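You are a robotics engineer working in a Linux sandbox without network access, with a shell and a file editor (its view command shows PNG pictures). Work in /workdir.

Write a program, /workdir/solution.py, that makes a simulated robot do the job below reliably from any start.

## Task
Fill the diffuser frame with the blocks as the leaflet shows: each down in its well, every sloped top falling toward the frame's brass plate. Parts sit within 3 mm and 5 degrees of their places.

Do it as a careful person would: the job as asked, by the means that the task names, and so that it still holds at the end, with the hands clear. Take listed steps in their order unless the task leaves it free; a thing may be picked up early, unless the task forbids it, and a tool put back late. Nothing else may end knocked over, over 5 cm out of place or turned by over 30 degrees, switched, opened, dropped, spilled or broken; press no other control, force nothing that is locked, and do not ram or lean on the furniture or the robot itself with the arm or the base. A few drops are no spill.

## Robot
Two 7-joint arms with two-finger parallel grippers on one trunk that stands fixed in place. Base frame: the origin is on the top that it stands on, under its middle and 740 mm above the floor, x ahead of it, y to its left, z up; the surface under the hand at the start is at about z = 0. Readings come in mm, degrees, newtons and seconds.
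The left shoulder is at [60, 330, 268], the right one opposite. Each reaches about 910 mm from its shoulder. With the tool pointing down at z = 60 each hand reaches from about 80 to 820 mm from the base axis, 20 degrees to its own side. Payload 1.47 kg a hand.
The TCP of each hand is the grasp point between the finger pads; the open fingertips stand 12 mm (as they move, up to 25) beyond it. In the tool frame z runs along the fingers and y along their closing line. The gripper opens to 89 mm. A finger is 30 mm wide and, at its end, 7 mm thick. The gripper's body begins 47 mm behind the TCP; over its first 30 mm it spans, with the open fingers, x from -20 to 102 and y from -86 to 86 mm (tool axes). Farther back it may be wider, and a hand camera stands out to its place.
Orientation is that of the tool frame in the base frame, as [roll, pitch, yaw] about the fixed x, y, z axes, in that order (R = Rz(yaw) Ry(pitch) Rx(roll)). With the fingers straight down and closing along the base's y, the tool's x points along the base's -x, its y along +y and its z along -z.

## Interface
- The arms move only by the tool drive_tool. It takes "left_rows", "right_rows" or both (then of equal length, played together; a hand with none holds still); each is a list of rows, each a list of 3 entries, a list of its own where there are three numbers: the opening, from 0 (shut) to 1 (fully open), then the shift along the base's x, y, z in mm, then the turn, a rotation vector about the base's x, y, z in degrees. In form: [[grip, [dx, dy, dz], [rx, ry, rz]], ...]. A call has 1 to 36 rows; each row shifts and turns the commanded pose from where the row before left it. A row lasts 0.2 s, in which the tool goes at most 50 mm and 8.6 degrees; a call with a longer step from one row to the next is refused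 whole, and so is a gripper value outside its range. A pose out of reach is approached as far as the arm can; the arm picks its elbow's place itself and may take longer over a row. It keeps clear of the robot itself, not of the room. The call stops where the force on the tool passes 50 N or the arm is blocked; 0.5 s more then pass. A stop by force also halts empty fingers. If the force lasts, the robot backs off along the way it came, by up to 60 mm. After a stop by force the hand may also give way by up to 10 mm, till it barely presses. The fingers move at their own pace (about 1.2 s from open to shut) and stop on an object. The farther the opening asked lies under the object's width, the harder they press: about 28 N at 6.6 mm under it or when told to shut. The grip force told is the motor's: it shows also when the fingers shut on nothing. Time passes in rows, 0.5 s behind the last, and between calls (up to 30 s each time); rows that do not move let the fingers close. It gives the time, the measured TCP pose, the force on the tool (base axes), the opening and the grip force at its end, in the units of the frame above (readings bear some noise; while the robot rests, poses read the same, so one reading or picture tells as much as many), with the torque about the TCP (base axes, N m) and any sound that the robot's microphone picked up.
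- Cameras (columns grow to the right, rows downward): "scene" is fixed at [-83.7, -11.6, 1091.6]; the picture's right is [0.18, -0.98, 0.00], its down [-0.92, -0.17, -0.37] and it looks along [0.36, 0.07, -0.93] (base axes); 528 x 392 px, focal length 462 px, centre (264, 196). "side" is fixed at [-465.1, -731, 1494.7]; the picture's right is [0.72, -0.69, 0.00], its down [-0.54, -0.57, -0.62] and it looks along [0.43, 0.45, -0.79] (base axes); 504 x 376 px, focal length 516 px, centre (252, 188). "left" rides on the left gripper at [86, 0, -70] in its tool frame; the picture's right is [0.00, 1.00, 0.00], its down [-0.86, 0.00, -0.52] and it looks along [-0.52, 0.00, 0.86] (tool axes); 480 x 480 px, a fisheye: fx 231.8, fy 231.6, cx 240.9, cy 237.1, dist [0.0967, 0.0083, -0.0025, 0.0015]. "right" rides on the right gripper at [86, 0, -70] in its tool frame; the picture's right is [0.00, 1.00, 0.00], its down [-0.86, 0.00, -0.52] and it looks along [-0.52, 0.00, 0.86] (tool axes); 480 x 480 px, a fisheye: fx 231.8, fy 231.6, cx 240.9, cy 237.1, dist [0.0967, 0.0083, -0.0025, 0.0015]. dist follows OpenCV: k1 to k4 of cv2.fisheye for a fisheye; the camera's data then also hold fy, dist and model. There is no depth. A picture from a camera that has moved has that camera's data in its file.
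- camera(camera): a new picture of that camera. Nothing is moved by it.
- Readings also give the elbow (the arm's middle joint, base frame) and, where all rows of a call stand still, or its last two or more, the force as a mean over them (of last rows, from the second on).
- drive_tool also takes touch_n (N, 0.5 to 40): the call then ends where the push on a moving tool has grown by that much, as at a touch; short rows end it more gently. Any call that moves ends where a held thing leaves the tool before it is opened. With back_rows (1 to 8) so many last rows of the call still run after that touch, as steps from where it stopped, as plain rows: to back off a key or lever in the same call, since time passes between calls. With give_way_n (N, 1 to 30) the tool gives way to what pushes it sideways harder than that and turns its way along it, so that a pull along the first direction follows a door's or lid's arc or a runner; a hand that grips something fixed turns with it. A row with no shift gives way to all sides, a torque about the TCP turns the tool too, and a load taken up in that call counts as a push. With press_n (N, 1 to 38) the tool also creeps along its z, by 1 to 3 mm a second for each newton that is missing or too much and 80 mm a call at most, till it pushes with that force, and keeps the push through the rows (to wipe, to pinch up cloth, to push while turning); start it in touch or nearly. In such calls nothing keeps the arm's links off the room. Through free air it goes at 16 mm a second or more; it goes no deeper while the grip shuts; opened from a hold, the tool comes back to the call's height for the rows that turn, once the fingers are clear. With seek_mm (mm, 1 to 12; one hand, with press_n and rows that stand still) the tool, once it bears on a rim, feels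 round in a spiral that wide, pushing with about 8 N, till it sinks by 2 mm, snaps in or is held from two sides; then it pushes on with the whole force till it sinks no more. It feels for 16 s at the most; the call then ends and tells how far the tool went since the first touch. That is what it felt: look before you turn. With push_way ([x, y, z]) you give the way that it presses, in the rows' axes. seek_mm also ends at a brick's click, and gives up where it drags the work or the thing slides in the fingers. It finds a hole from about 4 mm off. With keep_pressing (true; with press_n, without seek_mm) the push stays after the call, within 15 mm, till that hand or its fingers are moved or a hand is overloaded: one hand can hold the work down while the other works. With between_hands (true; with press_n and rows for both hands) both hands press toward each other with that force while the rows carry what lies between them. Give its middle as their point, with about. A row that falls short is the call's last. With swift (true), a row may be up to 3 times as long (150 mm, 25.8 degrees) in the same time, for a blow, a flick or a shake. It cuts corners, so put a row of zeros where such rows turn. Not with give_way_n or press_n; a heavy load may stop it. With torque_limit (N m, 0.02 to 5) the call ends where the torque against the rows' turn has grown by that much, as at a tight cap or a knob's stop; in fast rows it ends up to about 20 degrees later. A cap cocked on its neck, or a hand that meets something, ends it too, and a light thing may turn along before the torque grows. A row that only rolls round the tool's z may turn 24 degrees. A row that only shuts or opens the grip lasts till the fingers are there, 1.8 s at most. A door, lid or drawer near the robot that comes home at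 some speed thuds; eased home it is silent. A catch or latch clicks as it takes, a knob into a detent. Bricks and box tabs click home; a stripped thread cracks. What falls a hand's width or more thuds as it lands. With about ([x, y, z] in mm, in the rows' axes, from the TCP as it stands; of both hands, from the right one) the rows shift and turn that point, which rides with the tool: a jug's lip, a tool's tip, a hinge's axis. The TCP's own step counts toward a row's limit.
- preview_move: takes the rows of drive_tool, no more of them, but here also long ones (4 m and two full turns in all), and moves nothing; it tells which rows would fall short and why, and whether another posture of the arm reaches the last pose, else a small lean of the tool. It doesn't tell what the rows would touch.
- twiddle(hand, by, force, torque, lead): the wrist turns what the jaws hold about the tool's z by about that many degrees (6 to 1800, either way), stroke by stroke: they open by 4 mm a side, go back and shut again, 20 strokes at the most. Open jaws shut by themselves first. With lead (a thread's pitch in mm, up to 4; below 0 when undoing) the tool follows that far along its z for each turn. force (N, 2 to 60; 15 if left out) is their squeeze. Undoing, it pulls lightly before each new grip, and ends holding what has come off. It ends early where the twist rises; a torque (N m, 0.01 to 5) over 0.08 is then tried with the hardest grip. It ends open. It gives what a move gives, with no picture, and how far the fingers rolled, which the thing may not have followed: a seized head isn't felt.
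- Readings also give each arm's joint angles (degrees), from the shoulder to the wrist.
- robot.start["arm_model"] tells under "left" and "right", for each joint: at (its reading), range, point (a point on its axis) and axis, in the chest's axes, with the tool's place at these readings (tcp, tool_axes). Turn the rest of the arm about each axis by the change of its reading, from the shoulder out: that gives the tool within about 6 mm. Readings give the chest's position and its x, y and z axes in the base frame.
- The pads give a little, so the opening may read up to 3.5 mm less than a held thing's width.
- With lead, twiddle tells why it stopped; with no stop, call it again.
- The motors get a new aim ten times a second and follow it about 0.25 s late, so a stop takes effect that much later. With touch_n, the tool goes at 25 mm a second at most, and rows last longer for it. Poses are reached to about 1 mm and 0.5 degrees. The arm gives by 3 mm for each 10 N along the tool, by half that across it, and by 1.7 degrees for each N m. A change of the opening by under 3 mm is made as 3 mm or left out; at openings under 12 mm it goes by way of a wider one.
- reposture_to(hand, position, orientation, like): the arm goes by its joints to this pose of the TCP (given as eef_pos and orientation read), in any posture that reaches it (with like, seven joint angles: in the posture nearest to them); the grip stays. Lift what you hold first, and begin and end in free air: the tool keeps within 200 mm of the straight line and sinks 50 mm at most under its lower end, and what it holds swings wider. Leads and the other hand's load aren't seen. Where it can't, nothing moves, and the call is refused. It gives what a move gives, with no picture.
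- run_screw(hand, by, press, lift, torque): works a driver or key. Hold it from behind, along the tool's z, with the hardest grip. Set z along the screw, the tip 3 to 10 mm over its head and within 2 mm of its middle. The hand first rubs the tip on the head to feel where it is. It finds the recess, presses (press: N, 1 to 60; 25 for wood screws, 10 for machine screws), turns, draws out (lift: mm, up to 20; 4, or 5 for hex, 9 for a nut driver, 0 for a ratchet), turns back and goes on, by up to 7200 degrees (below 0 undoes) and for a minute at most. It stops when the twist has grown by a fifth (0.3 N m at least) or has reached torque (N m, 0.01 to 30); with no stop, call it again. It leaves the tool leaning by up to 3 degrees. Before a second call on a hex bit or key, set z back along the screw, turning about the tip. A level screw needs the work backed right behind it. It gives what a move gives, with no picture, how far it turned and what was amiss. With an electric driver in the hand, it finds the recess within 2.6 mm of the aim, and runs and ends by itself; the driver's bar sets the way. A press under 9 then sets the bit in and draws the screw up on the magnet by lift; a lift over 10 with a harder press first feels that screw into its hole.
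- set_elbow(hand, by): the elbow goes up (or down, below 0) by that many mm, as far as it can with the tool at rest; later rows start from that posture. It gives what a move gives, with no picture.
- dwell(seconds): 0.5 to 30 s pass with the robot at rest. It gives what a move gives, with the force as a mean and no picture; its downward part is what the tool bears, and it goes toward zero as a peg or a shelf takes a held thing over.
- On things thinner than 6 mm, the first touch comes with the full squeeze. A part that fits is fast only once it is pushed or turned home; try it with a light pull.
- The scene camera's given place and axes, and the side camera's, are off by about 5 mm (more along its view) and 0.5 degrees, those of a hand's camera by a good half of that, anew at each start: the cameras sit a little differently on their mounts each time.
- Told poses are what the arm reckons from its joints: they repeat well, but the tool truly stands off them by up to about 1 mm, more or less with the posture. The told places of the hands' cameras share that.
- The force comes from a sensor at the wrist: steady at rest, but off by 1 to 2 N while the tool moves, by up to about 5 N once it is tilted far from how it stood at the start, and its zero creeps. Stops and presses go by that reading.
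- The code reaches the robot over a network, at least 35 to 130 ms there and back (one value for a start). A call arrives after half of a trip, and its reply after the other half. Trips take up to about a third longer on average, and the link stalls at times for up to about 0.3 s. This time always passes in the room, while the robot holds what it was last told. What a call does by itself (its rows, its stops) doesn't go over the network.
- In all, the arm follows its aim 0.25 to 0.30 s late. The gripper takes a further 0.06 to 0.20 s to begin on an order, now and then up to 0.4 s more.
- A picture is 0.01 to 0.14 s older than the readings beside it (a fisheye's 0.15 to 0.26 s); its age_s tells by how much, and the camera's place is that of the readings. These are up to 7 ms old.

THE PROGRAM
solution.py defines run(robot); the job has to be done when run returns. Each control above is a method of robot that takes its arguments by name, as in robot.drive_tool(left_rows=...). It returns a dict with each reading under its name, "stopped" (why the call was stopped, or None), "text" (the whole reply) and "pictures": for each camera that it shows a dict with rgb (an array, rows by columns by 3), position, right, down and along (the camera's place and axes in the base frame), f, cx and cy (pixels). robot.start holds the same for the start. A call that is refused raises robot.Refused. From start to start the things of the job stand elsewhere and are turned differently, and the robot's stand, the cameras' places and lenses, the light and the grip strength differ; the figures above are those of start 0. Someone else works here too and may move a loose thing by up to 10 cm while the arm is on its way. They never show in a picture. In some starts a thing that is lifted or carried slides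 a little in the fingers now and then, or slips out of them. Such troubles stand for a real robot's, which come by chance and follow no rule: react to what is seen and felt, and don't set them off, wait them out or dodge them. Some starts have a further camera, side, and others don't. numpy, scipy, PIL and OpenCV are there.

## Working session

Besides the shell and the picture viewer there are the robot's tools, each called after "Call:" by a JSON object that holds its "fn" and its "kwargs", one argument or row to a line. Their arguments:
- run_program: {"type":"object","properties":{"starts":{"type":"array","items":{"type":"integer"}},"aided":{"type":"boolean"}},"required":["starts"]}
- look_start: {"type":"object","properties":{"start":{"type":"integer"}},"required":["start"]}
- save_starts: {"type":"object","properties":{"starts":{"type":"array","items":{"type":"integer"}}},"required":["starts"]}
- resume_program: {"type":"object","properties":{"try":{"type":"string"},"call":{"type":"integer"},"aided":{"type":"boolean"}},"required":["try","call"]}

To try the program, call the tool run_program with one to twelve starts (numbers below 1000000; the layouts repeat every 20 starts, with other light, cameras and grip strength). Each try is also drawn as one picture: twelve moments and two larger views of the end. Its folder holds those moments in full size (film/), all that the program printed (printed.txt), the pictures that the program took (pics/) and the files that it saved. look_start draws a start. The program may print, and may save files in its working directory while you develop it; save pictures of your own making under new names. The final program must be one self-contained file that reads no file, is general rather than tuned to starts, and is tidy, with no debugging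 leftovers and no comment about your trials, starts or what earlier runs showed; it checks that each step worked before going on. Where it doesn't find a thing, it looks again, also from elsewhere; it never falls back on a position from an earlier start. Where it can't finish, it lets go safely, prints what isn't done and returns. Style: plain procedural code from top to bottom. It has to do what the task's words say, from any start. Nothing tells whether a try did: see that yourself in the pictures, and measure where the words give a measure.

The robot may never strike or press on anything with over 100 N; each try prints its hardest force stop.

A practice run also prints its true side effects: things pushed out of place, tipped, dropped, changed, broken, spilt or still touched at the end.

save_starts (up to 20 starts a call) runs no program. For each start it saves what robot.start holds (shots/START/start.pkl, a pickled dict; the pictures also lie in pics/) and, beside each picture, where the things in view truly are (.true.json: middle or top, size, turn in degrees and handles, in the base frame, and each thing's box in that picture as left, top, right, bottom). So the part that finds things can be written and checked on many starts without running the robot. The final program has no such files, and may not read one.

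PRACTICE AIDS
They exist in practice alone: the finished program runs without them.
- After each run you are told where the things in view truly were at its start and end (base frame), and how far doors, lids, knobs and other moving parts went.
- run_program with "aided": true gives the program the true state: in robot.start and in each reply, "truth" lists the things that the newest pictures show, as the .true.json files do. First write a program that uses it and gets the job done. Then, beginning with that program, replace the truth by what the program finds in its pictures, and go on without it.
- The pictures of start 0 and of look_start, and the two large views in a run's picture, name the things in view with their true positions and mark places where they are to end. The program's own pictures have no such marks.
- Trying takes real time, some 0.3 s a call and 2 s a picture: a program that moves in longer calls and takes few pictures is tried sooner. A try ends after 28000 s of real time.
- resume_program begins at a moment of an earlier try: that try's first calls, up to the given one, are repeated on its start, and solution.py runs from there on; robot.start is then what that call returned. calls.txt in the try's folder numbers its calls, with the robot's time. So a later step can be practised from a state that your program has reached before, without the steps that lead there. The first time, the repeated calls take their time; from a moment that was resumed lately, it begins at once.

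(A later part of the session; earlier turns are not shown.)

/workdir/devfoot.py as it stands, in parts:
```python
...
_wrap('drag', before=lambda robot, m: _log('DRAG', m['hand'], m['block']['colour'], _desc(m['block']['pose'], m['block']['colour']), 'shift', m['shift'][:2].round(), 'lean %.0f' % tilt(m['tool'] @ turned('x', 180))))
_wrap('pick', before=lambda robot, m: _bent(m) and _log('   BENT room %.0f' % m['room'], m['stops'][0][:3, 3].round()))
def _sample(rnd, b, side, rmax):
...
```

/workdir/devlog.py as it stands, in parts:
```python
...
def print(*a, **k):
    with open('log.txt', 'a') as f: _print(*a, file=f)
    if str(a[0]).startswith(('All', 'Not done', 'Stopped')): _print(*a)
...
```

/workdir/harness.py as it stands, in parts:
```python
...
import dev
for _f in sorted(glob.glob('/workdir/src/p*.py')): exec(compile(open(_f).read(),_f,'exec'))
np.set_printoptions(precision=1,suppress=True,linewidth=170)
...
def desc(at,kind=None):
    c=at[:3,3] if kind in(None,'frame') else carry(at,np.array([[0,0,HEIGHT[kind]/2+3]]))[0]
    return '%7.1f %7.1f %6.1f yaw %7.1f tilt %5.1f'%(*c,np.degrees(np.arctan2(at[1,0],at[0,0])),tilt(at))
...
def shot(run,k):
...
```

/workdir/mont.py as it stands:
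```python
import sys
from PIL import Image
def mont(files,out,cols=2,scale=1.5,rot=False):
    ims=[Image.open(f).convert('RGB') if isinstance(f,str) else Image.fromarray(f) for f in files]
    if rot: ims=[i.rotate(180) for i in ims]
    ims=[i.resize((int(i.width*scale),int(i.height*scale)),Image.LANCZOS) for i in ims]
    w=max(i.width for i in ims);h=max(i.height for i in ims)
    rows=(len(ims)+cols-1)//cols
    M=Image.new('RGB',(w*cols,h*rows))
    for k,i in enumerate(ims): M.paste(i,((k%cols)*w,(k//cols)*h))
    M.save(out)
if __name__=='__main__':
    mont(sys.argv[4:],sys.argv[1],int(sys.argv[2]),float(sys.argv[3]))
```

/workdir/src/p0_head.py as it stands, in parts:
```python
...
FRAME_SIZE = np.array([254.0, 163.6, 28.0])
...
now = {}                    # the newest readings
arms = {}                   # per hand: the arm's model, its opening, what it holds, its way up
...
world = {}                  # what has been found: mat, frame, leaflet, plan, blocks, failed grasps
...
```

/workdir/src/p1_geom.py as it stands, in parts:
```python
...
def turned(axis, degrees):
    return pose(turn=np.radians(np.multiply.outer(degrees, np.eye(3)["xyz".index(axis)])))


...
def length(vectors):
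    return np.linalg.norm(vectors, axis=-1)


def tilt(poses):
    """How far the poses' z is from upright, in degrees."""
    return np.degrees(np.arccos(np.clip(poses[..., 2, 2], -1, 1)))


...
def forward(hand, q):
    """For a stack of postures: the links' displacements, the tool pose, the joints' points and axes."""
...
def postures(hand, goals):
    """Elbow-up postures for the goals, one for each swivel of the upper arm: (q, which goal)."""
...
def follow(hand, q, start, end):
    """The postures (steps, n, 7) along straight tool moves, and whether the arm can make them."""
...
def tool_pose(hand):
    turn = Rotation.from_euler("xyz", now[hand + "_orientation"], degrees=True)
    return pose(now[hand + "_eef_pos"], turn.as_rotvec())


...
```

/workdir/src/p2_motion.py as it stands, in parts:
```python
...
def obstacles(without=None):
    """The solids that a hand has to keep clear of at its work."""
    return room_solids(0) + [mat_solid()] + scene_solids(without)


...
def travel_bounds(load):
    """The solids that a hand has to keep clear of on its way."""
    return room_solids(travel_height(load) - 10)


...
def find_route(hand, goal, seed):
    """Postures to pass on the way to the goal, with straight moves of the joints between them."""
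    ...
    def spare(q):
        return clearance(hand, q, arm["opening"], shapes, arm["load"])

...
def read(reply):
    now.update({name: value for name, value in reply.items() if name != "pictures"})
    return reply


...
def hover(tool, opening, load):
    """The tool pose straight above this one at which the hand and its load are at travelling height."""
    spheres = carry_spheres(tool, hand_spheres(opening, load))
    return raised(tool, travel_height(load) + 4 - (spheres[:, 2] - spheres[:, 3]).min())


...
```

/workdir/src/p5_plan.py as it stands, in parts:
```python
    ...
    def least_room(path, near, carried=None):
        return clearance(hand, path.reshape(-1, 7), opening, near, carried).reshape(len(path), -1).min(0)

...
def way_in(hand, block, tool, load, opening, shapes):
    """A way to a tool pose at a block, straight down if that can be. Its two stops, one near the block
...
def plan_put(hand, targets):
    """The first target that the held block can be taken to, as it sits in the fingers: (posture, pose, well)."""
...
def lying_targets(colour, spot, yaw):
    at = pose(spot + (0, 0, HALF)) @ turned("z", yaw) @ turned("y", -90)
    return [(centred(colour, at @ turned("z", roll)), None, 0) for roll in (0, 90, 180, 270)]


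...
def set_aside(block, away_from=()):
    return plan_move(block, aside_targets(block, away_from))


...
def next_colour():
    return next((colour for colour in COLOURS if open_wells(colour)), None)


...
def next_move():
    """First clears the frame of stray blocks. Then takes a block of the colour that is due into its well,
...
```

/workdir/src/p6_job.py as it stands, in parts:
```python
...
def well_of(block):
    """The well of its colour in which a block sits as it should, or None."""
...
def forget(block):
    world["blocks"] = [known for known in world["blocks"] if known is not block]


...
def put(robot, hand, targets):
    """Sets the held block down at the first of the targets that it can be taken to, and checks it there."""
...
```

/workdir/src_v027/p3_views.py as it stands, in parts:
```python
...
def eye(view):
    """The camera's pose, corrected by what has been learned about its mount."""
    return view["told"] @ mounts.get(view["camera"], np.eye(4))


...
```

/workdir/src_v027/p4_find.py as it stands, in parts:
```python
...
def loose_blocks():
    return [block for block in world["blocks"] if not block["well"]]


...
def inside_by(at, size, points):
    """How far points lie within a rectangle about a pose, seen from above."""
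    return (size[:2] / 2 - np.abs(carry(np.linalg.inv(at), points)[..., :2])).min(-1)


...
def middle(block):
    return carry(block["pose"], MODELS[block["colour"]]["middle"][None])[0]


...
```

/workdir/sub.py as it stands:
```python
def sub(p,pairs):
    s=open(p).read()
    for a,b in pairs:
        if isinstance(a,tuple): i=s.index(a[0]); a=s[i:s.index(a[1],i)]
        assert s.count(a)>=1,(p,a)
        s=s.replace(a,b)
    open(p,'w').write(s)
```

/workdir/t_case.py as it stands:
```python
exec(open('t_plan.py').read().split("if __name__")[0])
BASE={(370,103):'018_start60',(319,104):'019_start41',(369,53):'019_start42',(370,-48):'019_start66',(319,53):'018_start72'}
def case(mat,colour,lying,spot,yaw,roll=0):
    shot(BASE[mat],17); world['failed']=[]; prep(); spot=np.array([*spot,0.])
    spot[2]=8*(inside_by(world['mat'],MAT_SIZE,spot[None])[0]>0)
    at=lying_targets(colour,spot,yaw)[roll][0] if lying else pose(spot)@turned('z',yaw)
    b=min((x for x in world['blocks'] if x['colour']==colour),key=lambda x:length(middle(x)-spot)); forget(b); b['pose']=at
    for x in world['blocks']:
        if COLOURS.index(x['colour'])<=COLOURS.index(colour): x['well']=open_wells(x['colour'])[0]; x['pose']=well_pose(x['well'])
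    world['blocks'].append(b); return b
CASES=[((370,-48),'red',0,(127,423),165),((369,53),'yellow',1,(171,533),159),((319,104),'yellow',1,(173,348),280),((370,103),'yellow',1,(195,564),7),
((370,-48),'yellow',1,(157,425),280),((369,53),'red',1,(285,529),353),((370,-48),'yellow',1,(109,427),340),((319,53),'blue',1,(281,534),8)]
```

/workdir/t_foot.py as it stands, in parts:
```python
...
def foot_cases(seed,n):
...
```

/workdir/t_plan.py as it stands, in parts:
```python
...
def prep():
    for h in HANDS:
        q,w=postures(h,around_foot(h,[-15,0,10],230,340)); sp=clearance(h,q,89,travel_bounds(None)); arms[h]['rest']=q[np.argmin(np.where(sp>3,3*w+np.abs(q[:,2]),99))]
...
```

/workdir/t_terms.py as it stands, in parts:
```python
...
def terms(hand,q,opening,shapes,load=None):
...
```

```bash
cd /workdir && cat t_route.py t_terms.py; diff src_v027/p5_plan.py src/p5_plan.py | head -220
```

```text
exec(open('t_plan.py').read().split("if __name__")[0])
def edge(p): m=world['mat'][:3,3]; return np.minimum(p[...,0]-m[0]+421,p[...,1]-m[1]+481)
for s in sys.argv[1:]:
    r,_,k=s.partition(':'); shot(r,int(k)); world['failed']=[]; prep(); out=[]
    for n in range(30):
        if not next_colour(): break
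        m=next_move(); b=m['block']; h=m['hand']; forget(b); arms[h]['load']=m['load']; arms[h]['opening']=40
        now[h+'_joint angles']=np.degrees(m['above'])
        above,_,_=plan_put(h,[(m['target'],m['well'],0)])
        t=time.time(); route=next(filter(None,(find_route(h,above,s) for s in range(4))),None)
        if route is None: out.append('NOROUTE')
        else:
            Q=np.vstack([joint_line(a,c) for a,c in zip([m['above']]+route,route)])
            P=(forward(h,Q)[1]@m['load']['grip']@pose((0,0,HEIGHT[b['colour']]/2)))[:,:3,3]; e=edge(P)
            if len(route)>1 or e.min()<min(e[0],e[-1])-15 or P[:,2].max()>330: out.append('%s%d:%s e %d %d %d z %d len %d'%(h[0],len(route),b['colour'][0],e[0],e.min(),e[-1],P[:,2].max(),length(np.diff(P,axis=0)).sum()))
        arms[h]['load']=None; arms[h]['opening']=50; b.update(pose=m['target'],well=m['well']); world['blocks'].append(b)
    print(s,n,'; '.join(out),flush=True)
exec(open('t_case.py').read())
def terms(hand,q,opening,shapes,load=None):
    P=body_spheres(other(hand), arms[other(hand)]["rest"][None], 89)
    o2=np.concatenate(P[1:3],1)[0]+(0,0,0,10); o3=np.concatenate(P[3:],1)[0]+(0,0,0,35)
    feet = np.vstack([arm["links"][0] for arm in arms.values()]); guards = np.vstack([arm["guard"] for arm in arms.values()])
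    parts = body_spheres(hand, q, opening, load); bare=parts[7][:, :len(hand_spheres(opening))]
    sh, moving = np.concatenate(parts[1:3], 1), np.concatenate(parts[1:], 1)
    return np.minimum(99,np.array([solid_gaps(np.concatenate(parts[2:5], 1), shapes) - 22,
            solid_gaps(np.concatenate(parts[5:7], 1), shapes) - 14,
            solid_gaps(parts[7], shapes) - 1,
            sphere_gaps(moving, POST) - 16,sphere_gaps(moving, o2) - 16,sphere_gaps(moving, o3) - 16,
            sphere_gaps(np.concatenate(parts[5:], 1), sh) - 15,
            sphere_gaps(bare, sh) - 26,sphere_gaps(parts[7], feet) - 5,sphere_gaps(np.concatenate(parts[4:7]+[bare],1), guards) - 3]).T)
27,31c27,30
< def hover(tools, load):
<     """The tool poses straight above these at which the hand and its load are at carrying height."""
<     lowest = carry(tools @ load["grip"], block_corners(load["colour"]))[..., 2].min(-1)
<     spheres = carry_spheres(tools, hand_spheres(OPENINGS[0]))
<     return raised(tools, CARRY_Z + 4 - np.minimum(lowest, (spheres[..., 2] - spheres[..., 3]).min(-1)))
---
> def clear_of(block, tool, opening):
>     """The tool pose straight above this one at which the fingers stand clear of a block."""
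>     fingers = carry_spheres(tool, finger_spheres(opening))
>     return raised(tool, block_solid(block)["corners"][:, 2].max() + 15 - (fingers[:, 2] - fingers[:, 3]).min())
45,50c44,56
< def way_down(hand, tool, load, opening, shapes):
<     """The best posture high above a tool pose from which the arm can go straight down to it, and the
<     room that the arm has to spare; None if there is no such posture."""
<     q, _ = postures(hand, tool[None])
<     q = q[clearance(hand, q, opening, shapes) > 0]
<     if not len(q):
---
> def way_through(hand, stops, load, opening, shapes):
>     """How the arm can best take the tool through these poses, up to travelling height: its posture
>     there and the room that it has to spare. None if it can't."""
>     def least_room(path, near, carried=None):
>         return clearance(hand, path.reshape(-1, 7), opening, near, carried).reshape(len(path), -1).min(0)
> 
>     q, _ = postures(hand, stops[0][None])
>     path = q[None, clearance(hand, q, opening, shapes) > 0]
>     for leg in itertools.pairwise(stops):
>         if path.size:
>             steps, good = follow(hand, path[-1], *(np.tile(end, (path.shape[1], 1, 1)) for end in leg))
>             path = np.concatenate([path, steps[:-1:2], steps[-1:]])[:, good]
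>     if not path.size:
52,57c58,59
<     path, good = follow(hand, q, np.tile(tool, (len(q), 1, 1)), np.tile(hover(tool, load), (len(q), 1, 1)))
<     path = np.concatenate([q[None], path[1:-1:2], path[-1:]])
<     spare, own = (clearance(hand, path.reshape(-1, 7), opening, near).reshape(len(path), -1).min(0)
<                   for near in (shapes, []))
<     spare = np.min([spare, clearance(hand, path[-1], opening, travel_bounds(load)),
<                     clearance(hand, path[-1], OPENINGS[0], [], load)], 0)
---
>     own = np.minimum(least_room(path[:1], []), least_room(path[1:], [], load))
>     spare = np.min([own, least_room(path, shapes), least_room(path[-1:], travel_bounds(load), load)], 0)
59,60c61,94
<     worth = np.where(good & (spare > 0) & (swivel < 1.4), np.minimum(own, 25) - 6 * swivel, -np.inf)
<     return (path[-1, worth.argmax()], own[worth.argmax()]) if np.isfinite(worth.max()) else None
---
>     worth = np.where((spare > 0) & (swivel < 1.4), np.minimum(own, 25) - 6 * swivel, -np.inf)
>     best = worth.argmax()
>     return {"above": path[-1, best], "room": own[best]} if np.isfinite(worth[best]) else None
> 
> 
> def way_down(hand, tool, load, opening, shapes):
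>     return way_through(hand, [tool, hover(tool, opening, load)], load, opening, shapes)
> 
> 
> def bent_ways(block, tool, load, opening, shapes):
>     """Ways up from a tool pose beside an arm's foot: a little way straight up, or back along the fingers,
>     and from there aslant, away from the foot. On them the open hand misses the block, and the load the rest."""
>     outward = min(((tool[:3, 3] - arm["foot"]) * (1, 1, 0) for arm in arms.values()), key=length)
>     if length(outward) > 200:
>         return
>     bends = [clear_of(block, tool, opening), tool @ pose((0, 0, -55))]
>     for bend, aside in itertools.product(bends, turned("z", [0, 50, -50])[:, :3, :3] @ outward):
>         top = pose(90 * aside / length(aside)) @ hover(bend, opening, load)
>         tools = np.array([between(start, end, part) for start, end in ((tool, bend), (bend, top))
>                           for part in np.linspace(0.2, 1, 12)])
>         if min(solid_gaps(carry_spheres(tools, hand_spheres(opening)), [block_solid(block)]).min(),
>                solid_gaps(carry_spheres(tools, hand_spheres(opening, load)), shapes).min()) > 1:
>             yield [bend, top]
> 
> 
> def way_in(hand, block, tool, load, opening, shapes):
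>     """A way to a tool pose at a block, straight down if that can be. Its two stops, one near the block
>     and one at travelling height, are given as seen from that tool pose."""
>     straight = [clear_of(block, tool, opening), hover(tool, opening, load)]
>     for stops in itertools.chain([straight], bent_ways(block, tool, load, opening, shapes)):
>         way = way_through(hand, [tool] + stops, load, opening, shapes)
>         if way:
>             return dict(way, stops=np.linalg.inv(tool) @ np.array(stops))
>     return None
120c154,155
<         for value, grasp, index in left[:60]:
---
>         tries = 0
>         for value, grasp, index in left:
122c157
<             if best and value > best["cost"] - 0.05:
---
>             if tries > 60 or (best and value > best["cost"] - 0.05):
127c162
<                 ways[hand, grasp] = way_down(hand, picks[grasp], load, opening, shapes)
---
>                 ways[hand, grasp] = way_in(hand, block, picks[grasp], load, opening, shapes)
128a164
>             tries += bool(way)
131c167
<                 value += max(0, 18 - min(way[1], put[1])) / 9
---
>                 value += max(0, 18 - min(way["room"], put["room"])) / 9
133,134c169,170
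<                     best = {"cost": value, "block": block, "hand": hand, "load": load, "opening": opening,
<                             "above": way[0], "target": target, "well": well}
---
>                     best = dict(way, cost=value, block=block, hand=hand, load=load, opening=opening,
>                                 target=target, well=well)
156c192
<             return way[0], target, well
---
>             return way["above"], target, well
290,291c326,327
< def touches(block):
<     """Some (hand, tool pose) that put the fingertips' lowest edge on the middle of a block's top."""
---
> def touches(block, offset):
>     """Some (hand, tool pose) that put the fingertips' lowest edge on a block's top, so far from its middle."""
293c329
<     line = middle(block) + np.outer(np.arange(80), (0, 0, 1))
---
>     line = middle(block) + offset + np.outer(np.arange(80), (0, 0, 1))
299c335
<     return sorted(found, key=lambda pair: failures(pair[0], pair[1][None])[0])[:16]
---
>     return sorted(found, key=lambda pair: failures(pair[0], pair[1][None])[0])[:24]
304,315c340,351
<     They press behind its middle, so that it slides rather than tips."""
<     options, shapes = touches(block), obstacles(without=block)
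<     for shift in free_shifts(block) if options else ():
<         if not followed_by(set_aside, {"block": block, "target": pose(shift) @ block["pose"], "cost": 0}):
<             continue
<         for behind, (hand, tool) in itertools.product((9, 2), options):
<             path = pose(np.linspace(0, shift, 4) - behind * shift / length(shift)) @ tool
<             load = {"colour": block["colour"], "grip": np.linalg.inv(path[0]) @ block["pose"]}
<             ways = list(itertools.takewhile(bool, (way_down(hand, at, load, DRAG_OPENING, shapes) for at in path)))
<             if len(ways) == len(path):
<                 return {"block": block, "hand": hand, "opening": DRAG_OPENING, "above": ways[0][0],
<                         "tool": path[0], "shift": shift}
---
>     If they can, they press behind its middle, so that it slides rather than rolls over."""
>     def helps(shift):
>         return followed_by(set_aside, {"block": block, "target": pose(shift) @ block["pose"], "cost": 0})
> 
>     shapes = obstacles(without=block)
>     for behind, shift in itertools.product((9, 2, -11), itertools.islice(filter(helps, free_shifts(block)), 14)):
>         for hand, start in touches(block, -behind * shift / length(shift)):
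>             end = pose(shift) @ start
>             along = way_through(hand, [start, end, hover(end, DRAG_OPENING, None)], None, DRAG_OPENING, shapes)
>             way = along and way_in(hand, block, start, None, DRAG_OPENING, shapes)
>             if way:
>                 return dict(way, block=block, hand=hand, opening=DRAG_OPENING, tool=start, shift=shift)
```

```bash
cd /workdir && cat > t_dbg.py <<'EOF'
exec(open('t_terms.py').read())
np.set_printoptions(precision=0,suppress=True,linewidth=170)
for run,col,spot,yaw in (('030_start1168','white',(40.6,194.7),-86.8),('030_start2002','red',(125.4,418.6),-35.9)):
    shot(run,17); world['failed']=[]
    h='left'; b=min(loose_blocks(),key=lambda x:length(middle(x)-tool_pose(h)[:3,3])); print(b['colour'])
    for y0 in (0,90,180,270):
      for roll in range(4):
        at=lying_targets(col,np.array([*spot,0]),yaw+y0)[roll][0]
        if abs((np.degrees(np.arctan2(at[1,0],at[0,0]))-yaw+180)%360-180)>2: continue
        here=b['pose']; b['pose']=at; m=set_aside(b); b['pose']=here
        if not m: print(y0,roll,None); continue
        arms[h]['load']=m['load']; arms[h]['opening']=40
        print(y0,roll,m['hand'],'above',np.degrees(m['above']),'room',m['room'],terms(h,m['above'][None],40,travel_bounds(m['load']),m['load']), forward(h,m['above'][None])[1][0,:3,3])
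        grasp=np.linalg.inv(m['load']['grip']); way=way_in(h,b,b['pose']@grasp,m['load'],60.,obstacles(b))
        if way:
            now[h+'_joint angles']=np.degrees(way['above']); print('  from',np.degrees(way['above']))
            for s in range(4):
                t=time.time(); r=find_route(h,m['above'],s); print('  ',s,r and len(r),'%.0fs'%(time.time()-t))
                if r: break
        arms[h]['load']=None
EOF
export OMP_NUM_THREADS=1 OPENBLAS_NUM_THREADS=1; timeout 560 python -u t_dbg.py
```

```text
white
0 0 left above [ 138.  -28.  -49.  134.  -15.   96. -166.] room 18.0 [[ 7. 26. 13. 54. 99. 99. 99. 99. 99. 99.]] [104.  88. 225.]
90 3 left above [144. -20.   3. 141. -20.  99. -26.] room 9.196303302411863 [[17. 26. 13. 44. 99. 99. 99. 99. 99. 99.]] [-55. 154. 228.]
  from [ 58.  -0.   1. 121. -18. 100. 158.]
   0 None 3s
   1 None 4s
   2 None 6s
   3 None 7s
270 1 left above [-145.    2.  -62.  127.  -20.  108.  160.] room 11.362340192750466 [[18. 26. 13. 74. 99. 99. 99. 99. 99. 99.]] [-98. 150. 223.]
red
0 0 left above [-153.   12.   28.  125.   18.  115. -161.] room 2.348865663594353 [[18. 26. 13. 99. 99. 99. 45. 71. 99. 99.]] [ 13. 546. 219.]
  from [ -3. -34.  -0. 143. -17.  70. -91.]
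   0 None 4s
   1 None 6s
   2 None 8s
   3 None 12s
90 3 left above [-47. -34.   6. 147.   9.  96.  10.] room 4.671264197497042 [[18. 11. 13. 99. 99. 99. 66. 71. 90. 98.]] [212. 419. 225.]
270 1 left above [-54. -46.  -0. 155.   0. 101.   0.] room 2.096548586685941 [[18.  5. 13. 99. 99. 99.  2. 21. 23. 56.]] [129. 424. 221.]
```

```bash
cd /workdir && grep -n -A8 "PLACING yellow right" runs/030_start2002/log.txt runs/030_start2005/log.txt | cut -c1-260; grep -n -B3 -A12 "DRAG" runs/030_start2005/log.txt | cut -c1-200
```

```text
runs/030_start2002/log.txt:16:[ 199| 277] PLACING yellow right (163.3 -358.7 20.0) yaw -51.8 tilt 90.0
runs/030_start2002/log.txt-17-[ 233| 286]    confirm #34 True yellow None (446.5 -124.1 43.4) yaw 145.1 tilt 0.0 score 0.66 n 78 rolled [0.5]  | true [446.0, -124.0, 44.0] yaw 146.0 tilt 0 err [0.5, -0.1, -0.6]
runs/030_start2002/log.txt-18-[ 241| 290]    confirm #35 True yellow None (446.7 -124.2 43.4) yaw 145.3 tilt 0.0 score 0.67 n 156 rolled [0.48]  | true [446.0, -124.0, 44.0] yaw 146.0 tilt 0 err [0.7, -0.2, -0.6]
runs/030_start2002/log.txt-19-[ 265| 302]    drive off [7.1, -3.0, 2.5] F [0.3, 2.2, -1.9] w 39.9 stopped in row 6 (right hand): the force on the tool changed by as much as was asked; the 
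runs/030_start2002/log.txt-20-[ 265| 302]    placing failed the right hand did not get down: stopped in row 6 (right hand): the force on the tool changed by as much as was asked; the commanded pose now lies on the row's line, as far along as the tool got
runs/030_start2002/log.txt-21-[ 265| 302] GET CLEAR right Trouble("the right hand did not get down: stopped in row 6 (right hand): the force on the tool changed by as much as was asked; the commanded pose now lies on the row's line, as far along as the tool 
runs/030_start2002/log.txt-22-[ 278| 311]    grip #36 moved 5.1 [0.67, 0.52] (177.0 158.1 224.0) yaw 45.1 tilt 1.2  | true [175.0, 158.0, 226.0] yaw 45.0 tilt 2 err [2.0, 0.1, -2.0]
runs/030_start2002/log.txt-23-[ 288| 316]    grip #37 moved 2.0 [0.59, 0.54] (172.7 155.3 58.6) yaw 45.1 tilt 0.7  | true [171.0, 155.0, 59.0] yaw 45.0 tilt 1 err [1.7, 0.3, -0.4]
runs/030_start2002/log.txt-24-[ 293| 319]    drive off [0.4, 0.8, 0.4] F [-1.0, -1.1, 0.9] w 39.9 None
--
runs/030_start2005/log.txt:15:[ 174| 252] PLACING yellow right (121.8 -267.0 35.4) yaw -44.4 tilt 0.0
runs/030_start2005/log.txt-16-[ 204| 263]    confirm #31 True yellow None (414.3 -92.5 43.4) yaw 2.3 tilt 0.0 score 0.75 n 72 rolled [0.65]  | true [414.0, -93.0, 44.0] yaw 2.0 tilt 0 err [0.3, 0.5, -0.6]
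runs/030_start2005/log.txt-17-[ 211| 266]    confirm #32 True yellow None (414.3 -92.4 43.4) yaw 2.4 tilt 0.0 score 0.80 n 153 rolled [0.62]  | true [414.0, -93.0, 44.0] yaw 2.0 tilt 0 err [0.3, 0.6, -0.6]
runs/030_start2005/log.txt-18-[ 223| 273]    REFUSED reposture_to it found no way there; nothing moved {'position': [238.0, -149.0, 239.0], 'like': [-11.0, 18.0, 62.0, 113.0, -5.0, 118.0, -167.0]} [47.0, 12.0, 17.0, 102.0, -37.0, 120.0, 26.0]
runs/030_start2005/log.txt-19-[ 240| 282]    drive off [6.0, 4.6, 2.7] F [5.7, -2.3, -3.9] w 40.0 stopped in row 6 (right hand): the force on the tool changed by as much as was asked; the 
runs/030_start2005/log.txt-20-[ 240| 282]    placing failed the right hand did not get down: stopped in row 6 (right hand): the force on the tool changed by as much as was asked; the commanded pose now lies on the row's line, as far along as the tool got
runs/030_start2005/log.txt-21-[ 240| 282] GET CLEAR right Trouble("the right hand did not get down: stopped in row 6 (right hand): the force on the tool changed by as much as was asked; the commanded pose now lies on the row's line, as far along as the tool 
runs/030_start2005/log.txt-22-[ 248| 289]    grip #33 moved 1.7 [0.71, 0.55] (124.6 42.3 225.0) yaw -134.7 tilt 0.7  | true [124.0, 42.0, 226.0] yaw -134.0 tilt 0 err [0.6, 0.3, -1.0]
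runs/030_start2005/log.txt-23-[ 258| 295]    grip #34 moved 0.5 [0.67, 0.5] (123.7 41.2 56.2) yaw -135.0 tilt 0.6  | true [123.0, 40.0, 57.0] yaw -135.0 tilt 1 err [0.7, 1.2, -0.8]
152-[1006| 699]    frame moved 0.5 score 0.59 n 463 (329.3 103.3 8.3) yaw -89.9 tilt 0.0  | true [328.0, 102.0, 22.0] yaw -90.0 tilt 0 err [1.3, 1.3, 0.3]
153-[1013| 702]    drive off [0.4, -0.6, 0.6] F [-1.4, -1.5, 2.1] w 40.0 None
154-[1017| 704]    confirm #117 True red None (284.8 101.9 68.2) yaw -90.2 tilt 0.0 score 0.81 n 66 rolled [0.51]  | true [284.0, 102.0, 68.0] yaw -90.0 tilt 0 err [0.8, -0.1, 0.2]
155:[1017| 838] DRAG left red (156.0 584.0 20.0) yaw -153.7 tilt 90.0 shift [-42. -17.] lean 45
156-[1065| 850]    drive off [0.6, 0.3, 9.3] F [0.7, 0.8, 0.0] w 14.1 stopped in row 5 (left hand): the force on the tool changed by as much as was asked; the c
157-Looking again: no red block could be taken where it was
158-[1113| 874] tour 12 views up to #130
159-[1113| 879] survey done #131 frame (329.7 102.5 8.0) yaw -89.9 tilt 0.0  | true [328.0, 102.0, 22.0] yaw -90.0 tilt 0 err [1.7, 0.5, -0.0] missing [0, 0, 0, 0] seated 11
160-        blue (86.6 -153.0 20.0) yaw 90.4 tilt 90.0  | true [85.0, -155.0, 20.0] yaw 147.0 tilt 90 err [1.6, 2.0, -0.0]
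161-        red (117.7 568.5 20.0) yaw -152.9 tilt 90.0  | true [116.0, 569.0, 20.0] yaw -153.0 tilt 90 err [1.7, -0.5, -0.0]
162-[1113| 889] MOVE red left (117.7 568.5 20.0) yaw -152.9 tilt 90.0 lean 0>0 across depth 45 open 60 cost -3.6 -> (259.1 491.5 28.0) yaw -0.0 tilt 90.0
163-[1137| 896]    confirm #131 True red None (116.6 567.6 20.0) yaw -153.3 tilt 90.0 score 0.79 n 91 rolled [0.66]  | true [116.0, 569.0, 20.0] yaw -153.0 tilt 90 err [0.6, -1.4, -0.0]
164-[1146| 899]    confirm #132 True red None (116.4 567.8 20.0) yaw -153.4 tilt 90.0 score 0.72 n 182 rolled [0.64]  | true [116.0, 569.0, 20.0] yaw -153.0 tilt 90 err [0.4, -1.2, -0.0]
165-[1160| 907]    grip #133 moved 3.2 [0.66, 0.6] (260.0 441.9 208.5) yaw -0.1 tilt 91.1  | true [259.0, 443.0, 210.0] yaw 0.0 tilt 90 err [1.0, -1.1, -1.5]
166-[1169| 913]    grip #134 moved 0.3 [0.67, 0.6] (259.0 443.7 49.8) yaw -0.0 tilt 90.2  | true [258.0, 445.0, 52.0] yaw 0.0 tilt 89 err [1.0, -1.3, -2.2]
167-[1175| 915]    drive off [0.5, 0.2, -0.0] F [0.7, -0.6, 2.1] w 40.0 None
```

```bash
cd /workdir && sed -i "s#glob.glob('/workdir/src/p\*.py')#glob.glob('/workdir/'+__import__('os').environ.get('SRC','src')+'/p*.py')#" harness.py && cat > t_dbg.py <<'EOF'
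exec(open('t_terms.py').read())
np.set_printoptions(precision=0,suppress=True,linewidth=170)
shot('030_start2005',117); world['failed']=[]
for b in loose_blocks(): print(b['colour'],desc(b['pose'],b['colour']))
# seat the held one
b=min(loose_blocks(),key=lambda x:length(middle(x)-(156,584,20)))
for x in loose_blocks():
    if x['colour']=='red' and inside_by(world['frame'],FRAME_SIZE,middle(x)[None])[0]>0: x['well']=well_of(x)
for f in (set_aside,stand_up,lay_handy):
    t=time.time(); m=f(b)
    print(f.__name__, m and (m['hand'],round(m['cost'],1),np.degrees(m['above']),m['opening'],tilt(b['pose']@np.linalg.inv(m['load']['grip'])@turned('x',180))),'%.0fs'%(time.time()-t))
EOF
export OMP_NUM_THREADS=1 OPENBLAS_NUM_THREADS=1; (SRC=src_v027 timeout 500 python -u t_dbg.py > /tmp/a.txt 2>&1 &) ; timeout 500 python -u t_dbg.py; cat /tmp/a.txt; ls runs | grep -E "start(5|25|45|65|1105|2005)$"
```

```text
blue   414.4   382.8   68.5 yaw    -5.6 tilt   0.0
red   155.9   584.1   20.0 yaw  -153.7 tilt  90.0
blue    86.6  -153.4   20.0 yaw    82.8 tilt  90.0
blue    78.8  -202.2   60.5 yaw  -112.7 tilt   0.0
red   284.1   103.2   68.3 yaw   -89.9 tilt   0.0
set_aside None 5s
stand_up None 1s
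lay_handy None 36s
blue   414.4   382.8   68.5 yaw    -5.6 tilt   0.0
red   155.9   584.1   20.0 yaw  -153.7 tilt  90.0
blue    86.6  -153.4   20.0 yaw    82.8 tilt  90.0
blue    78.8  -202.2   60.5 yaw  -112.7 tilt   0.0
red   284.1   103.2   68.3 yaw   -89.9 tilt   0.0
set_aside ('left', np.float64(-3.3), array([ -64.,  -46.,    0.,  155.,   -0.,   71., -128.]), 60.0, np.float64(4.677869361129503e-05)) 2s
stand_up None 1s
lay_handy ('left', np.float64(-3.6), array([ -64.,  -46.,    0.,  155.,   -0.,   71., -128.]), 60.0, np.float64(4.677869361129503e-05)) 10s
006_start5
010_start5
011_start5
016_start45
019_start65
026_start25
027_start1105
030_start2005
```

```bash
cd /workdir && cat > t_dbg.py <<'EOF'
exec(open('t_terms.py').read())
np.set_printoptions(precision=0,suppress=True,linewidth=170)
shot('030_start2005',117); world['failed']=[]
b=min(loose_blocks(),key=lambda x:length(middle(x)-(156,584,20)))
if __import__('os').environ.get('SRC'):
    m=set_aside(b); pickle.dump((m['load'],m['above'],m['target']),open('/tmp/m.pkl','wb'))
else:
    load,above,target=pickle.load(open('/tmp/m.pkl','rb')); h='left'
    tool=b['pose']@np.linalg.inv(load['grip']); shapes=obstacles(b)
    print(tool[:3,3],forward(h,above[None])[1][0,:3,3],hover(tool,60,load)[:3,3])
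    q,_=postures(h,tool[None]); print(np.degrees(q)); print(terms(h,q,60,shapes))
    top=hover(tool,60,load); path,good=follow(h,q,np.tile(tool,(len(q),1,1)),np.tile(top,(len(q),1,1))); print(good)
    for k in range(len(q)):
        print(np.degrees(path[-1,k])); print(terms(h,path[:,k],60,shapes).min(0),terms(h,path[:,k],60,[],load).min(0),terms(h,path[-1:,k],60,travel_bounds(load),load))
EOF
export OMP_NUM_THREADS=1 OPENBLAS_NUM_THREADS=1; SRC=src_v027 python -u t_dbg.py; python -u t_dbg.py; grep -n -A12 "^def travel_bounds" src_v027/p1_geom.py src_v027/p2_motion.py
```

```text
[170. 555.  33.] [170. 555. 222.] [170. 555. 223.]
[[ -64.  -16.    0.  173.   -0.   23. -128.]
 [ -44.  -17.  -25.  173.  -18.   24. -116.]
 [ -83.  -17.   25.  173.   18.   24. -139.]
 [ -21.  -23.  -55.  171.  -41.   29. -100.]
 [-107.  -23.   55.  171.   41.   29. -155.]]
[[18. 21. 10. 99. 99. 99. 64. 99. 99. 99.]
 [18. 21. 10. 99. 99. 99. 66. 99. 99. 99.]
 [18. 21. 10. 99. 99. 99. 52. 99. 99. 99.]
 [18. 21. 10. 99. 99. 99. 65. 99. 99. 99.]
 [18. 21. 10. 99. 99. 99. 14. 99. 99. 99.]]
[ True  True  True  True  True]
[ -64.  -46.    0.  155.   -0.   71. -128.]
[18. 21. 23. 99. 99. 99. 66. 99. 99. 99.] [18. 26. 39. 99. 99. 99. 66. 99. 99. 99.] [[18. 21. -2. 99. 99. 99. 99. 99. 99. 99.]]
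[ -44.  -48.  -16.  155.  -12.   72. -115.]
[18. 21. 23. 99. 99. 99. 69. 99. 99. 99.] [18. 26. 39. 99. 99. 99. 69. 99. 99. 99.] [[18. 21. -2. 99. 99. 99. 99. 99. 99. 99.]]
[ -83.  -48.   16.  155.   12.   72. -140.]
[18. 21. 23. 99. 99. 99. 54. 81. 99. 99.] [18. 26. 39. 99. 99. 99. 54. 81. 99. 99.] [[18. 21. -2. 99. 99. 99. 93. 82. 99. 99.]]
[ -24.  -55.  -32.  154.  -26.   78. -101.]
[18. 21. 23. 99. 99. 99. 68. 99. 99. 99.] [18. 26. 39. 99. 99. 99. 68. 99. 99. 99.] [[18. 21. -2. 99. 99. 99. 99. 99. 99. 99.]]
[-104.  -55.   32.  154.   26.   78. -154.]
[18. 21. 23. 99. 99. 99. 19. 60. 99. 99.] [18. 26. 39. 99. 99. 99. 19. 60. 99. 99.] [[18. 21. -2. 99. 99. 99. 73. 62. 99. 99.]]
src_v027/p2_motion.py:25:def travel_bounds(load):
src_v027/p2_motion.py-26-    """The solids that a hand has to keep clear of on its way."""
src_v027/p2_motion.py-27-    return room_solids(travel_height(load) - 10)
src_v027/p2_motion.py-28-
src_v027/p2_motion.py-29-
src_v027/p2_motion.py-30-def clearance(hand, q, opening, shapes, load=None):
src_v027/p2_motion.py-31-    """For a stack of postures, the room to spare with the other arm at rest; below zero is too little."""
src_v027/p2_motion.py-32-    strangers = np.vstack([POST, arm_spheres(other(hand), arms[other(hand)]["rest"]) + (0, 0, 0, 35)])
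src_v027/p2_motion.py-33-    spare = []
src_v027/p2_motion.py-34-    for first in range(0, len(q), 100):
src_v027/p2_motion.py-35-        parts = body_spheres(hand, q[first:first + 100], opening, load)
src_v027/p2_motion.py-36-        open_hand = carry_spheres(forward(hand, q[first:first + 100])[1], hand_spheres(FULL_OPENING))
src_v027/p2_motion.py-37-        trunk, moving = np.concatenate(parts[:3], 1), np.concatenate(parts[1:], 1)
```

```bash
cd /workdir && python - <<'EOF'
from sub import sub
sub('src/p5_plan.py',[("least_room(path[-1:], travel_bounds(load), load)], 0)","least_room(path[-1:], travel_bounds(load))], 0)")])
EOF
cat > t_foot2.py <<'EOF'
exec(open('t_foot.py').read().split("if __name__=='__main__':\n    bad")[0])
def azim(h,q):
    P=forward(h,q[None])[2][0][5]-arms[h]['foot']; return arms[h]['side']*np.degrees(np.arctan2(P[1],P[0]))
def routes(m):
    h=m['hand']; out=[]
    now[h+'_joint angles']=np.degrees(arms[h]['rest']); arms[h].update(load=None,opening=m['opening'],passed=[])
    for s in range(4):
        r=find_route(h,m['above'],s)
        if r: break
    out.append(s if r else None)
    arms[h].update(load=m['load'],opening=40,passed=list(r or [])); now[h+'_joint angles']=np.degrees(m['above']); b=m['block']; keep=world['blocks']; forget(b)
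    try: above,_,_=plan_put(h,[(m['target'],m['well'],0)])
    except Trouble: above=None
    world['blocks']=keep
    if above is None: out.append('noput')
    else:
        for s in range(4):
            r=find_route(h,above,s)
            if r: break
        out.append(s if r else None)
    arms[h].update(load=None,opening=60); return out, (azim(h,above) if above is not None else 0)
if __name__=='__main__':
    n=int(sys.argv[2]); t0=time.time(); bad=0
    for i,(b,name) in enumerate(foot_cases(int(sys.argv[1]),n)):
        m=set_aside(b)
        if not m: bad+=1; print(i,name,'NONE'); continue
        r,a2=routes(m); a=azim(m['hand'],m['above'])
        if r!=[0,0] or abs(a)>85: print(i,name,m['hand'][0],'az %.0f>%.0f q0 %.0f q6 %.0f'%(a,a2,*np.degrees(m['above'][[0,6]])),r,flush=True)
    print('bad',bad,'%.0fs'%(time.time()-t0))
EOF
export OMP_NUM_THREADS=1 OPENBLAS_NUM_THREADS=1; (timeout 560 python -u t_foot2.py 1 60 > /tmp/a.txt 2>&1 &) ; timeout 560 python -u t_foot2.py 2 60; sleep 5; cat /tmp/a.txt
```

```text
2 (370, -48) left  red    ly1 az  27 r 167 gap 60 yaw 246 roll2 ( 209, 405) NONE
4 (319, 53) left  yellow ly1 az  70 r 140 gap 53 yaw 146 roll3 ( 108, 461) l az -111>-3 q0 -109 q6 36 [None, None]
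13 (369, 53) left  yellow ly1 az  64 r  95 gap  9 yaw 348 roll1 ( 102, 415) NONE
14 (319, 53) left  blue   ly1 az  92 r 145 gap 24 yaw 266 roll1 (  55, 475) NONE
19 (319, 53) left  white  ly1 az  60 r 137 gap 45 yaw 102 roll1 ( 129, 449) NONE
21 (369, 53) left  white  ly1 az -28 r  92 gap  9 yaw  54 roll0 ( 141, 286) NONE
24 (369, 53) left  blue   ly1 az -64 r 148 gap 40 yaw  65 roll1 ( 125, 198) l az 89>22 q0 87 q6 -26 [0, 0]
25 (370, -48) left  yellow ly1 az -27 r 141 gap 53 yaw  78 roll0 ( 185, 266) l az 70>15 q0 137 q6 158 [1, 0]
26 (319, 104) left  yellow ly1 az  67 r 115 gap 20 yaw 305 roll1 ( 104, 436) l az -114>-1 q0 -141 q6 -166 [None, None]
30 (369, 53) left  blue   ly1 az -76 r 154 gap 40 yaw 247 roll0 (  98, 181) l az 91>-21 q0 91 q6 159 [0, 0]
32 (370, -48) left  white  ly0 az  54 r 141 gap 55 yaw 305 roll1 ( 144, 444) NONE
33 (370, 103) left  white  ly1 az  74 r 120 gap 32 yaw 281 roll2 (  93, 445) l az -88>15 q0 -88 q6 13 [0, 0]
34 (370, 103) left  blue   ly1 az -74 r 137 gap 32 yaw  51 roll2 (  97, 199) l az 102>32 q0 100 q6 -27 [0, 0]
38 (370, -48) left  white  ly0 az  93 r 157 gap 74 yaw 186 roll0 (  51, 487) l az -151>13 q0 -124 q6 -131 [None, None]
39 (370, 103) left  yellow ly1 az -66 r 135 gap 36 yaw  73 roll3 ( 115, 207) l az 87>52 q0 86 q6 -20 [0, 0]
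43 (319, 104) left  red    ly1 az  54 r  97 gap 10 yaw 340 roll2 ( 118, 408) NONE
44 (370, -48) left  yellow ly1 az   8 r  93 gap  8 yaw 292 roll2 ( 152, 343) NONE
45 (319, 53) left  white  ly0 az -78 r  98 gap 10 yaw  76 roll1 (  81, 234) l az 88>3 q0 90 q6 -13 [0, 0]
47 (370, -48) right blue   ly1 az  79 r 151 gap 68 yaw 348 roll0 (  88,-182) r az 127>-33 q0 124 q6 138 [0, 0]
49 (370, 103) left  red    ly0 az  78 r  94 gap  5 yaw 212 roll0 (  79, 422) l az -100>-3 q0 -102 q6 19 [0, None]
0 (369, 53) right blue   ly1 az  90 r 112 gap 16 yaw 152 roll3 (  61,-218) r az 130>11 q0 128 q6 157 [0, 0]
2 (369, 53) right yellow ly1 az  55 r 137 gap 54 yaw 330 roll0 ( 138,-217) r az 98>14 q0 103 q6 139 [0, 0]
4 (370, 103) left  red    ly1 az  57 r 101 gap  0 yaw 289 roll3 ( 115, 415) l az -95>17 q0 -69 q6 33 [0, 0]
5 (319, 104) left  yellow ly0 az  72 r 160 gap 75 yaw 170 roll0 ( 109, 482) l az -92>-7 q0 -28 q6 41 [0, 0]
6 (369, 53) left  red    ly0 az  93 r  98 gap 14 yaw 174 roll2 (  55, 428) l az -122>16 q0 -31 q6 31 [0, 0]
9 (370, -48) right white  ly1 az -85 r 107 gap 21 yaw 275 roll0 (  69,-437) r az -85>3 q0 -85 q6 -0 [0, 0]
11 (370, 103) right blue   ly1 az  52 r 136 gap 51 yaw 330 roll3 ( 144,-223) r az 90>58 q0 147 q6 -23 [0, 0]
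12 (370, -48) left  blue   ly1 az  68 r 118 gap 32 yaw 351 roll1 ( 104, 440) NONE
19 (369, 53) right blue   ly1 az  93 r 149 gap 25 yaw 122 roll0 (  53,-181) r az 105>33 q0 105 q6 164 [0, 0]
25 (319, 53) left  yellow ly1 az  83 r 129 gap 26 yaw 109 roll3 (  77, 458) NONE
28 (370, 103) left  white  ly1 az  97 r 120 gap 37 yaw 108 roll2 (  44, 448) l az -103>-3 q0 -103 q6 5 [0, 0]
33 (370, -48) right red    ly0 az -80 r 117 gap 29 yaw 164 roll3 (  79,-445) r az -111>17 q0 -39 q6 56 [0, 0]
35 (369, 53) left  white  ly1 az  86 r 159 gap 67 yaw  49 roll2 (  71, 489) NONE
39 (370, -48) left  red    ly0 az  98 r  89 gap  2 yaw 298 roll3 (  47, 418) l az -113>47 q0 -58 q6 -158 [None, None]
43 (319, 104) right blue   ly1 az  96 r 147 gap 25 yaw 299 roll3 (  44,-184) r az 111>-29 q0 85 q6 154 [0, 0]
48 (370, -48) left  yellow ly0 az  87 r 123 gap 40 yaw 263 roll3 (  67, 453) NONE
49 (370, -48) left  yellow ly1 az  89 r 153 gap 51 yaw 103 roll1 (  62, 483) NONE
50 (369, 53) left  white  ly1 az  99 r 166 gap 78 yaw  30 roll1 (  35, 494) l az -95>-6 q0 -41 q6 158 [0, 0]
54 (370, -48) left  yellow ly1 az  41 r 101 gap 15 yaw 298 roll0 ( 136, 396) NONE
55 (370, -48) right yellow ly1 az -78 r 123 gap 30 yaw  40 roll1 (  86,-450) r az -116>-8 q0 -149 q6 -158 [0, 0]
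bad 6 431s
```

```bash
cd /workdir && python - <<'EOF'
from sub import sub
sub('src/p5_plan.py',[
('''up to travelling height: its posture
    there and the room that it has to spare. None if it can't."""''','''up to travelling height: its posture
    there, and its strain from having little room or reaching behind its foot. None if it can't."""'''),
('''    worth = np.where((spare > 0) & (swivel < 1.4), np.minimum(own, 25) - 6 * swivel, -np.inf)
    best = worth.argmax()
    return {"above": path[-1, best], "room": own[best]} if np.isfinite(worth[best]) else None
''','''    wrist = forward(hand, path[-1])[2][:, 5] - arms[hand]["foot"]
    past_wall = (hand == "left") & (wrist[:, 0] < -25) & (wrist[:, 1] > 0)
    worth = np.where((spare > 0) & (swivel < 1.4) & ~past_wall, np.minimum(own, 25) - 6 * swivel, -np.inf)
    strain = np.maximum(18 - own, 0) / 9 + np.maximum(-wrist[:, 0], 0) / 30
    best = worth.argmax()
    return {"above": path[-1, best], "strain": strain[best]} if np.isfinite(worth[best]) else None
'''),
('''value += max(0, 18 - min(way["room"], put["room"])) / 9''','''value += max(way["strain"], put["strain"])''')])
sub('devfoot.py',[("'   BENT room %.0f' % m['room']","'   BENT strain %.1f' % m['strain']")])
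EOF
cat > t_cmp.py <<'EOF'
exec(open('t_plan.py').read().split("if __name__")[0])
for s in sys.argv[1:]:
    r,_,k=s.partition(':'); shot(r,int(k)); world['failed']=[]; prep(); t=time.time(); out=[]; cs=[]
    for n in range(40):
        if not next_colour(): break
        m=next_move()
        if not m: out.append('STUCK'); break
        b=m['block']; P=b['pose']@np.linalg.inv(m['load']['grip'])
        bent='stops' in m and length((P@(m['stops'][1]-np.eye(4)))[:2,3])>1
        if bent: out.append('bent %s %s'%(b['colour'],middle(b).round()))
        cs.append(m['cost']); b.update(pose=m['target'],well=m['well'],hemmed=False)
    print(s,'moves',n,'cost %.1f max %.1f'%(np.mean(cs),max(cs)),'%.0fs'%(time.time()-t),*out,flush=True)
EOF
export OMP_NUM_THREADS=1 OPENBLAS_NUM_THREADS=1; (SRC=src_v027 timeout 570 python -u t_cmp.py $(cat /tmp/lay.txt) > /tmp/a.txt 2>&1 &) ; timeout 570 python -u t_cmp.py $(cat /tmp/lay.txt) > /tmp/b.txt 2>&1; paste /tmp/a.txt /tmp/b.txt
```

```text
018_start60:17 moves 18 cost -3.9 max -2.9 70s	018_start60:17 moves 18 cost -3.9 max -2.9 76s
019_start41:17 moves 17 cost -3.7 max -1.7 77s	019_start41:17 moves 17 cost -3.7 max -1.7 77s
019_start42:17 moves 16 cost -3.8 max -2.2 55s	019_start42:17 moves 16 cost -3.8 max -2.1 57s bent blue [ 114. -153.   20.]
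019_start63:17 moves 18 cost -3.8 max -2.3 99s	019_start63:17 moves 18 cost -3.8 max -2.5 97s
019_start64:17 moves 15 cost -3.7 max -1.9 56s	019_start64:17 moves 15 cost -3.7 max -1.9 50s
019_start65:17 moves 20 cost -3.7 max -0.7 96s	019_start65:17 moves 20 cost -3.7 max -1.2 109s bent white [224. 297.  28.]
019_start66:17 moves 17 cost -3.7 max -2.3 57s	019_start66:17 moves 17 cost -3.7 max -2.3 57s
019_start67:17 moves 15 cost -3.7 max -1.9 52s	
```

```bash
cd /workdir && python - <<'EOF'
from sub import sub
sub('src/p5_plan.py',[
('''            return dict(way, stops=np.linalg.inv(tool) @ np.array(stops))
''','''            way["strain"] += 0 if stops is straight else 1.5
            return dict(way, stops=np.linalg.inv(tool) @ np.array(stops))
''')])
EOF
export OMP_NUM_THREADS=1 OPENBLAS_NUM_THREADS=1; L=$(cut -d' ' -f8- /tmp/lay.txt); (SRC=src_v027 python -u t_cmp.py $L > /tmp/a.txt 2>&1 &) ; python -u t_cmp.py $L 019_start42:17 019_start65:17 > /tmp/b.txt 2>&1; paste /tmp/a.txt /tmp/b.txt
```

```text
Still running in the background as job /tmp/bash_jobs.1000/4f40a854d24f (pid 11263).
```

```bash
cd /workdir; paste /tmp/a.txt /tmp/b.txt
```

```text
019_start67:17 moves 15 cost -3.7 max -1.9 49s	019_start67:17 moves 15 cost -3.6 max -1.2 52s
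017_start48:17 moves 17 cost -3.7 max -2.1 62s	017_start48:17 moves 17 cost -3.8 max -2.1 92s
018_start69:17 moves 18 cost -3.4 max 0.2 136s	018_start69:17 moves 8 cost -3.4 max -1.9 443s STUCK
016_start50:17 moves 19 cost -3.8 max -1.9 77s	016_start50:17 moves 19 cost -3.8 max -1.9 72s
019_start51:17 moves 17 cost -3.9 max -2.9 95s	019_start51:17 moves 17 cost -3.8 max -2.1 64s
018_start72:17 moves 18 cost -3.4 max -0.9 65s	018_start72:17 moves 18 cost -3.3 max 0.3 74s
013_start13:17 moves 16 cost -3.5 max -0.7 51s	013_start13:17 moves 16 cost -3.5 max -0.7 70s
016_start54:17 moves 16 cost -3.6 max -1.9 51s	016_start54:17 moves 16 cost -3.4 max -0.8 132s bent blue [ 85. 471.  20.]
013_start15:17 moves 15 cost -3.8 max -1.9 41s	013_start15:17 moves 15 cost -3.8 max -1.9 46s
018_start76:17 moves 17 cost -3.4 max -0.7 71s	018_start76:17 moves 17 cost -3.4 max -0.7 100s
013_start17:17 moves 17 cost -3.9 max -1.8 80s	
012_start18:17 moves 15 cost -3.8 max -1.7 46s	
018_start79:17 moves 17 cost -3.5 max 0.6 114s	
```

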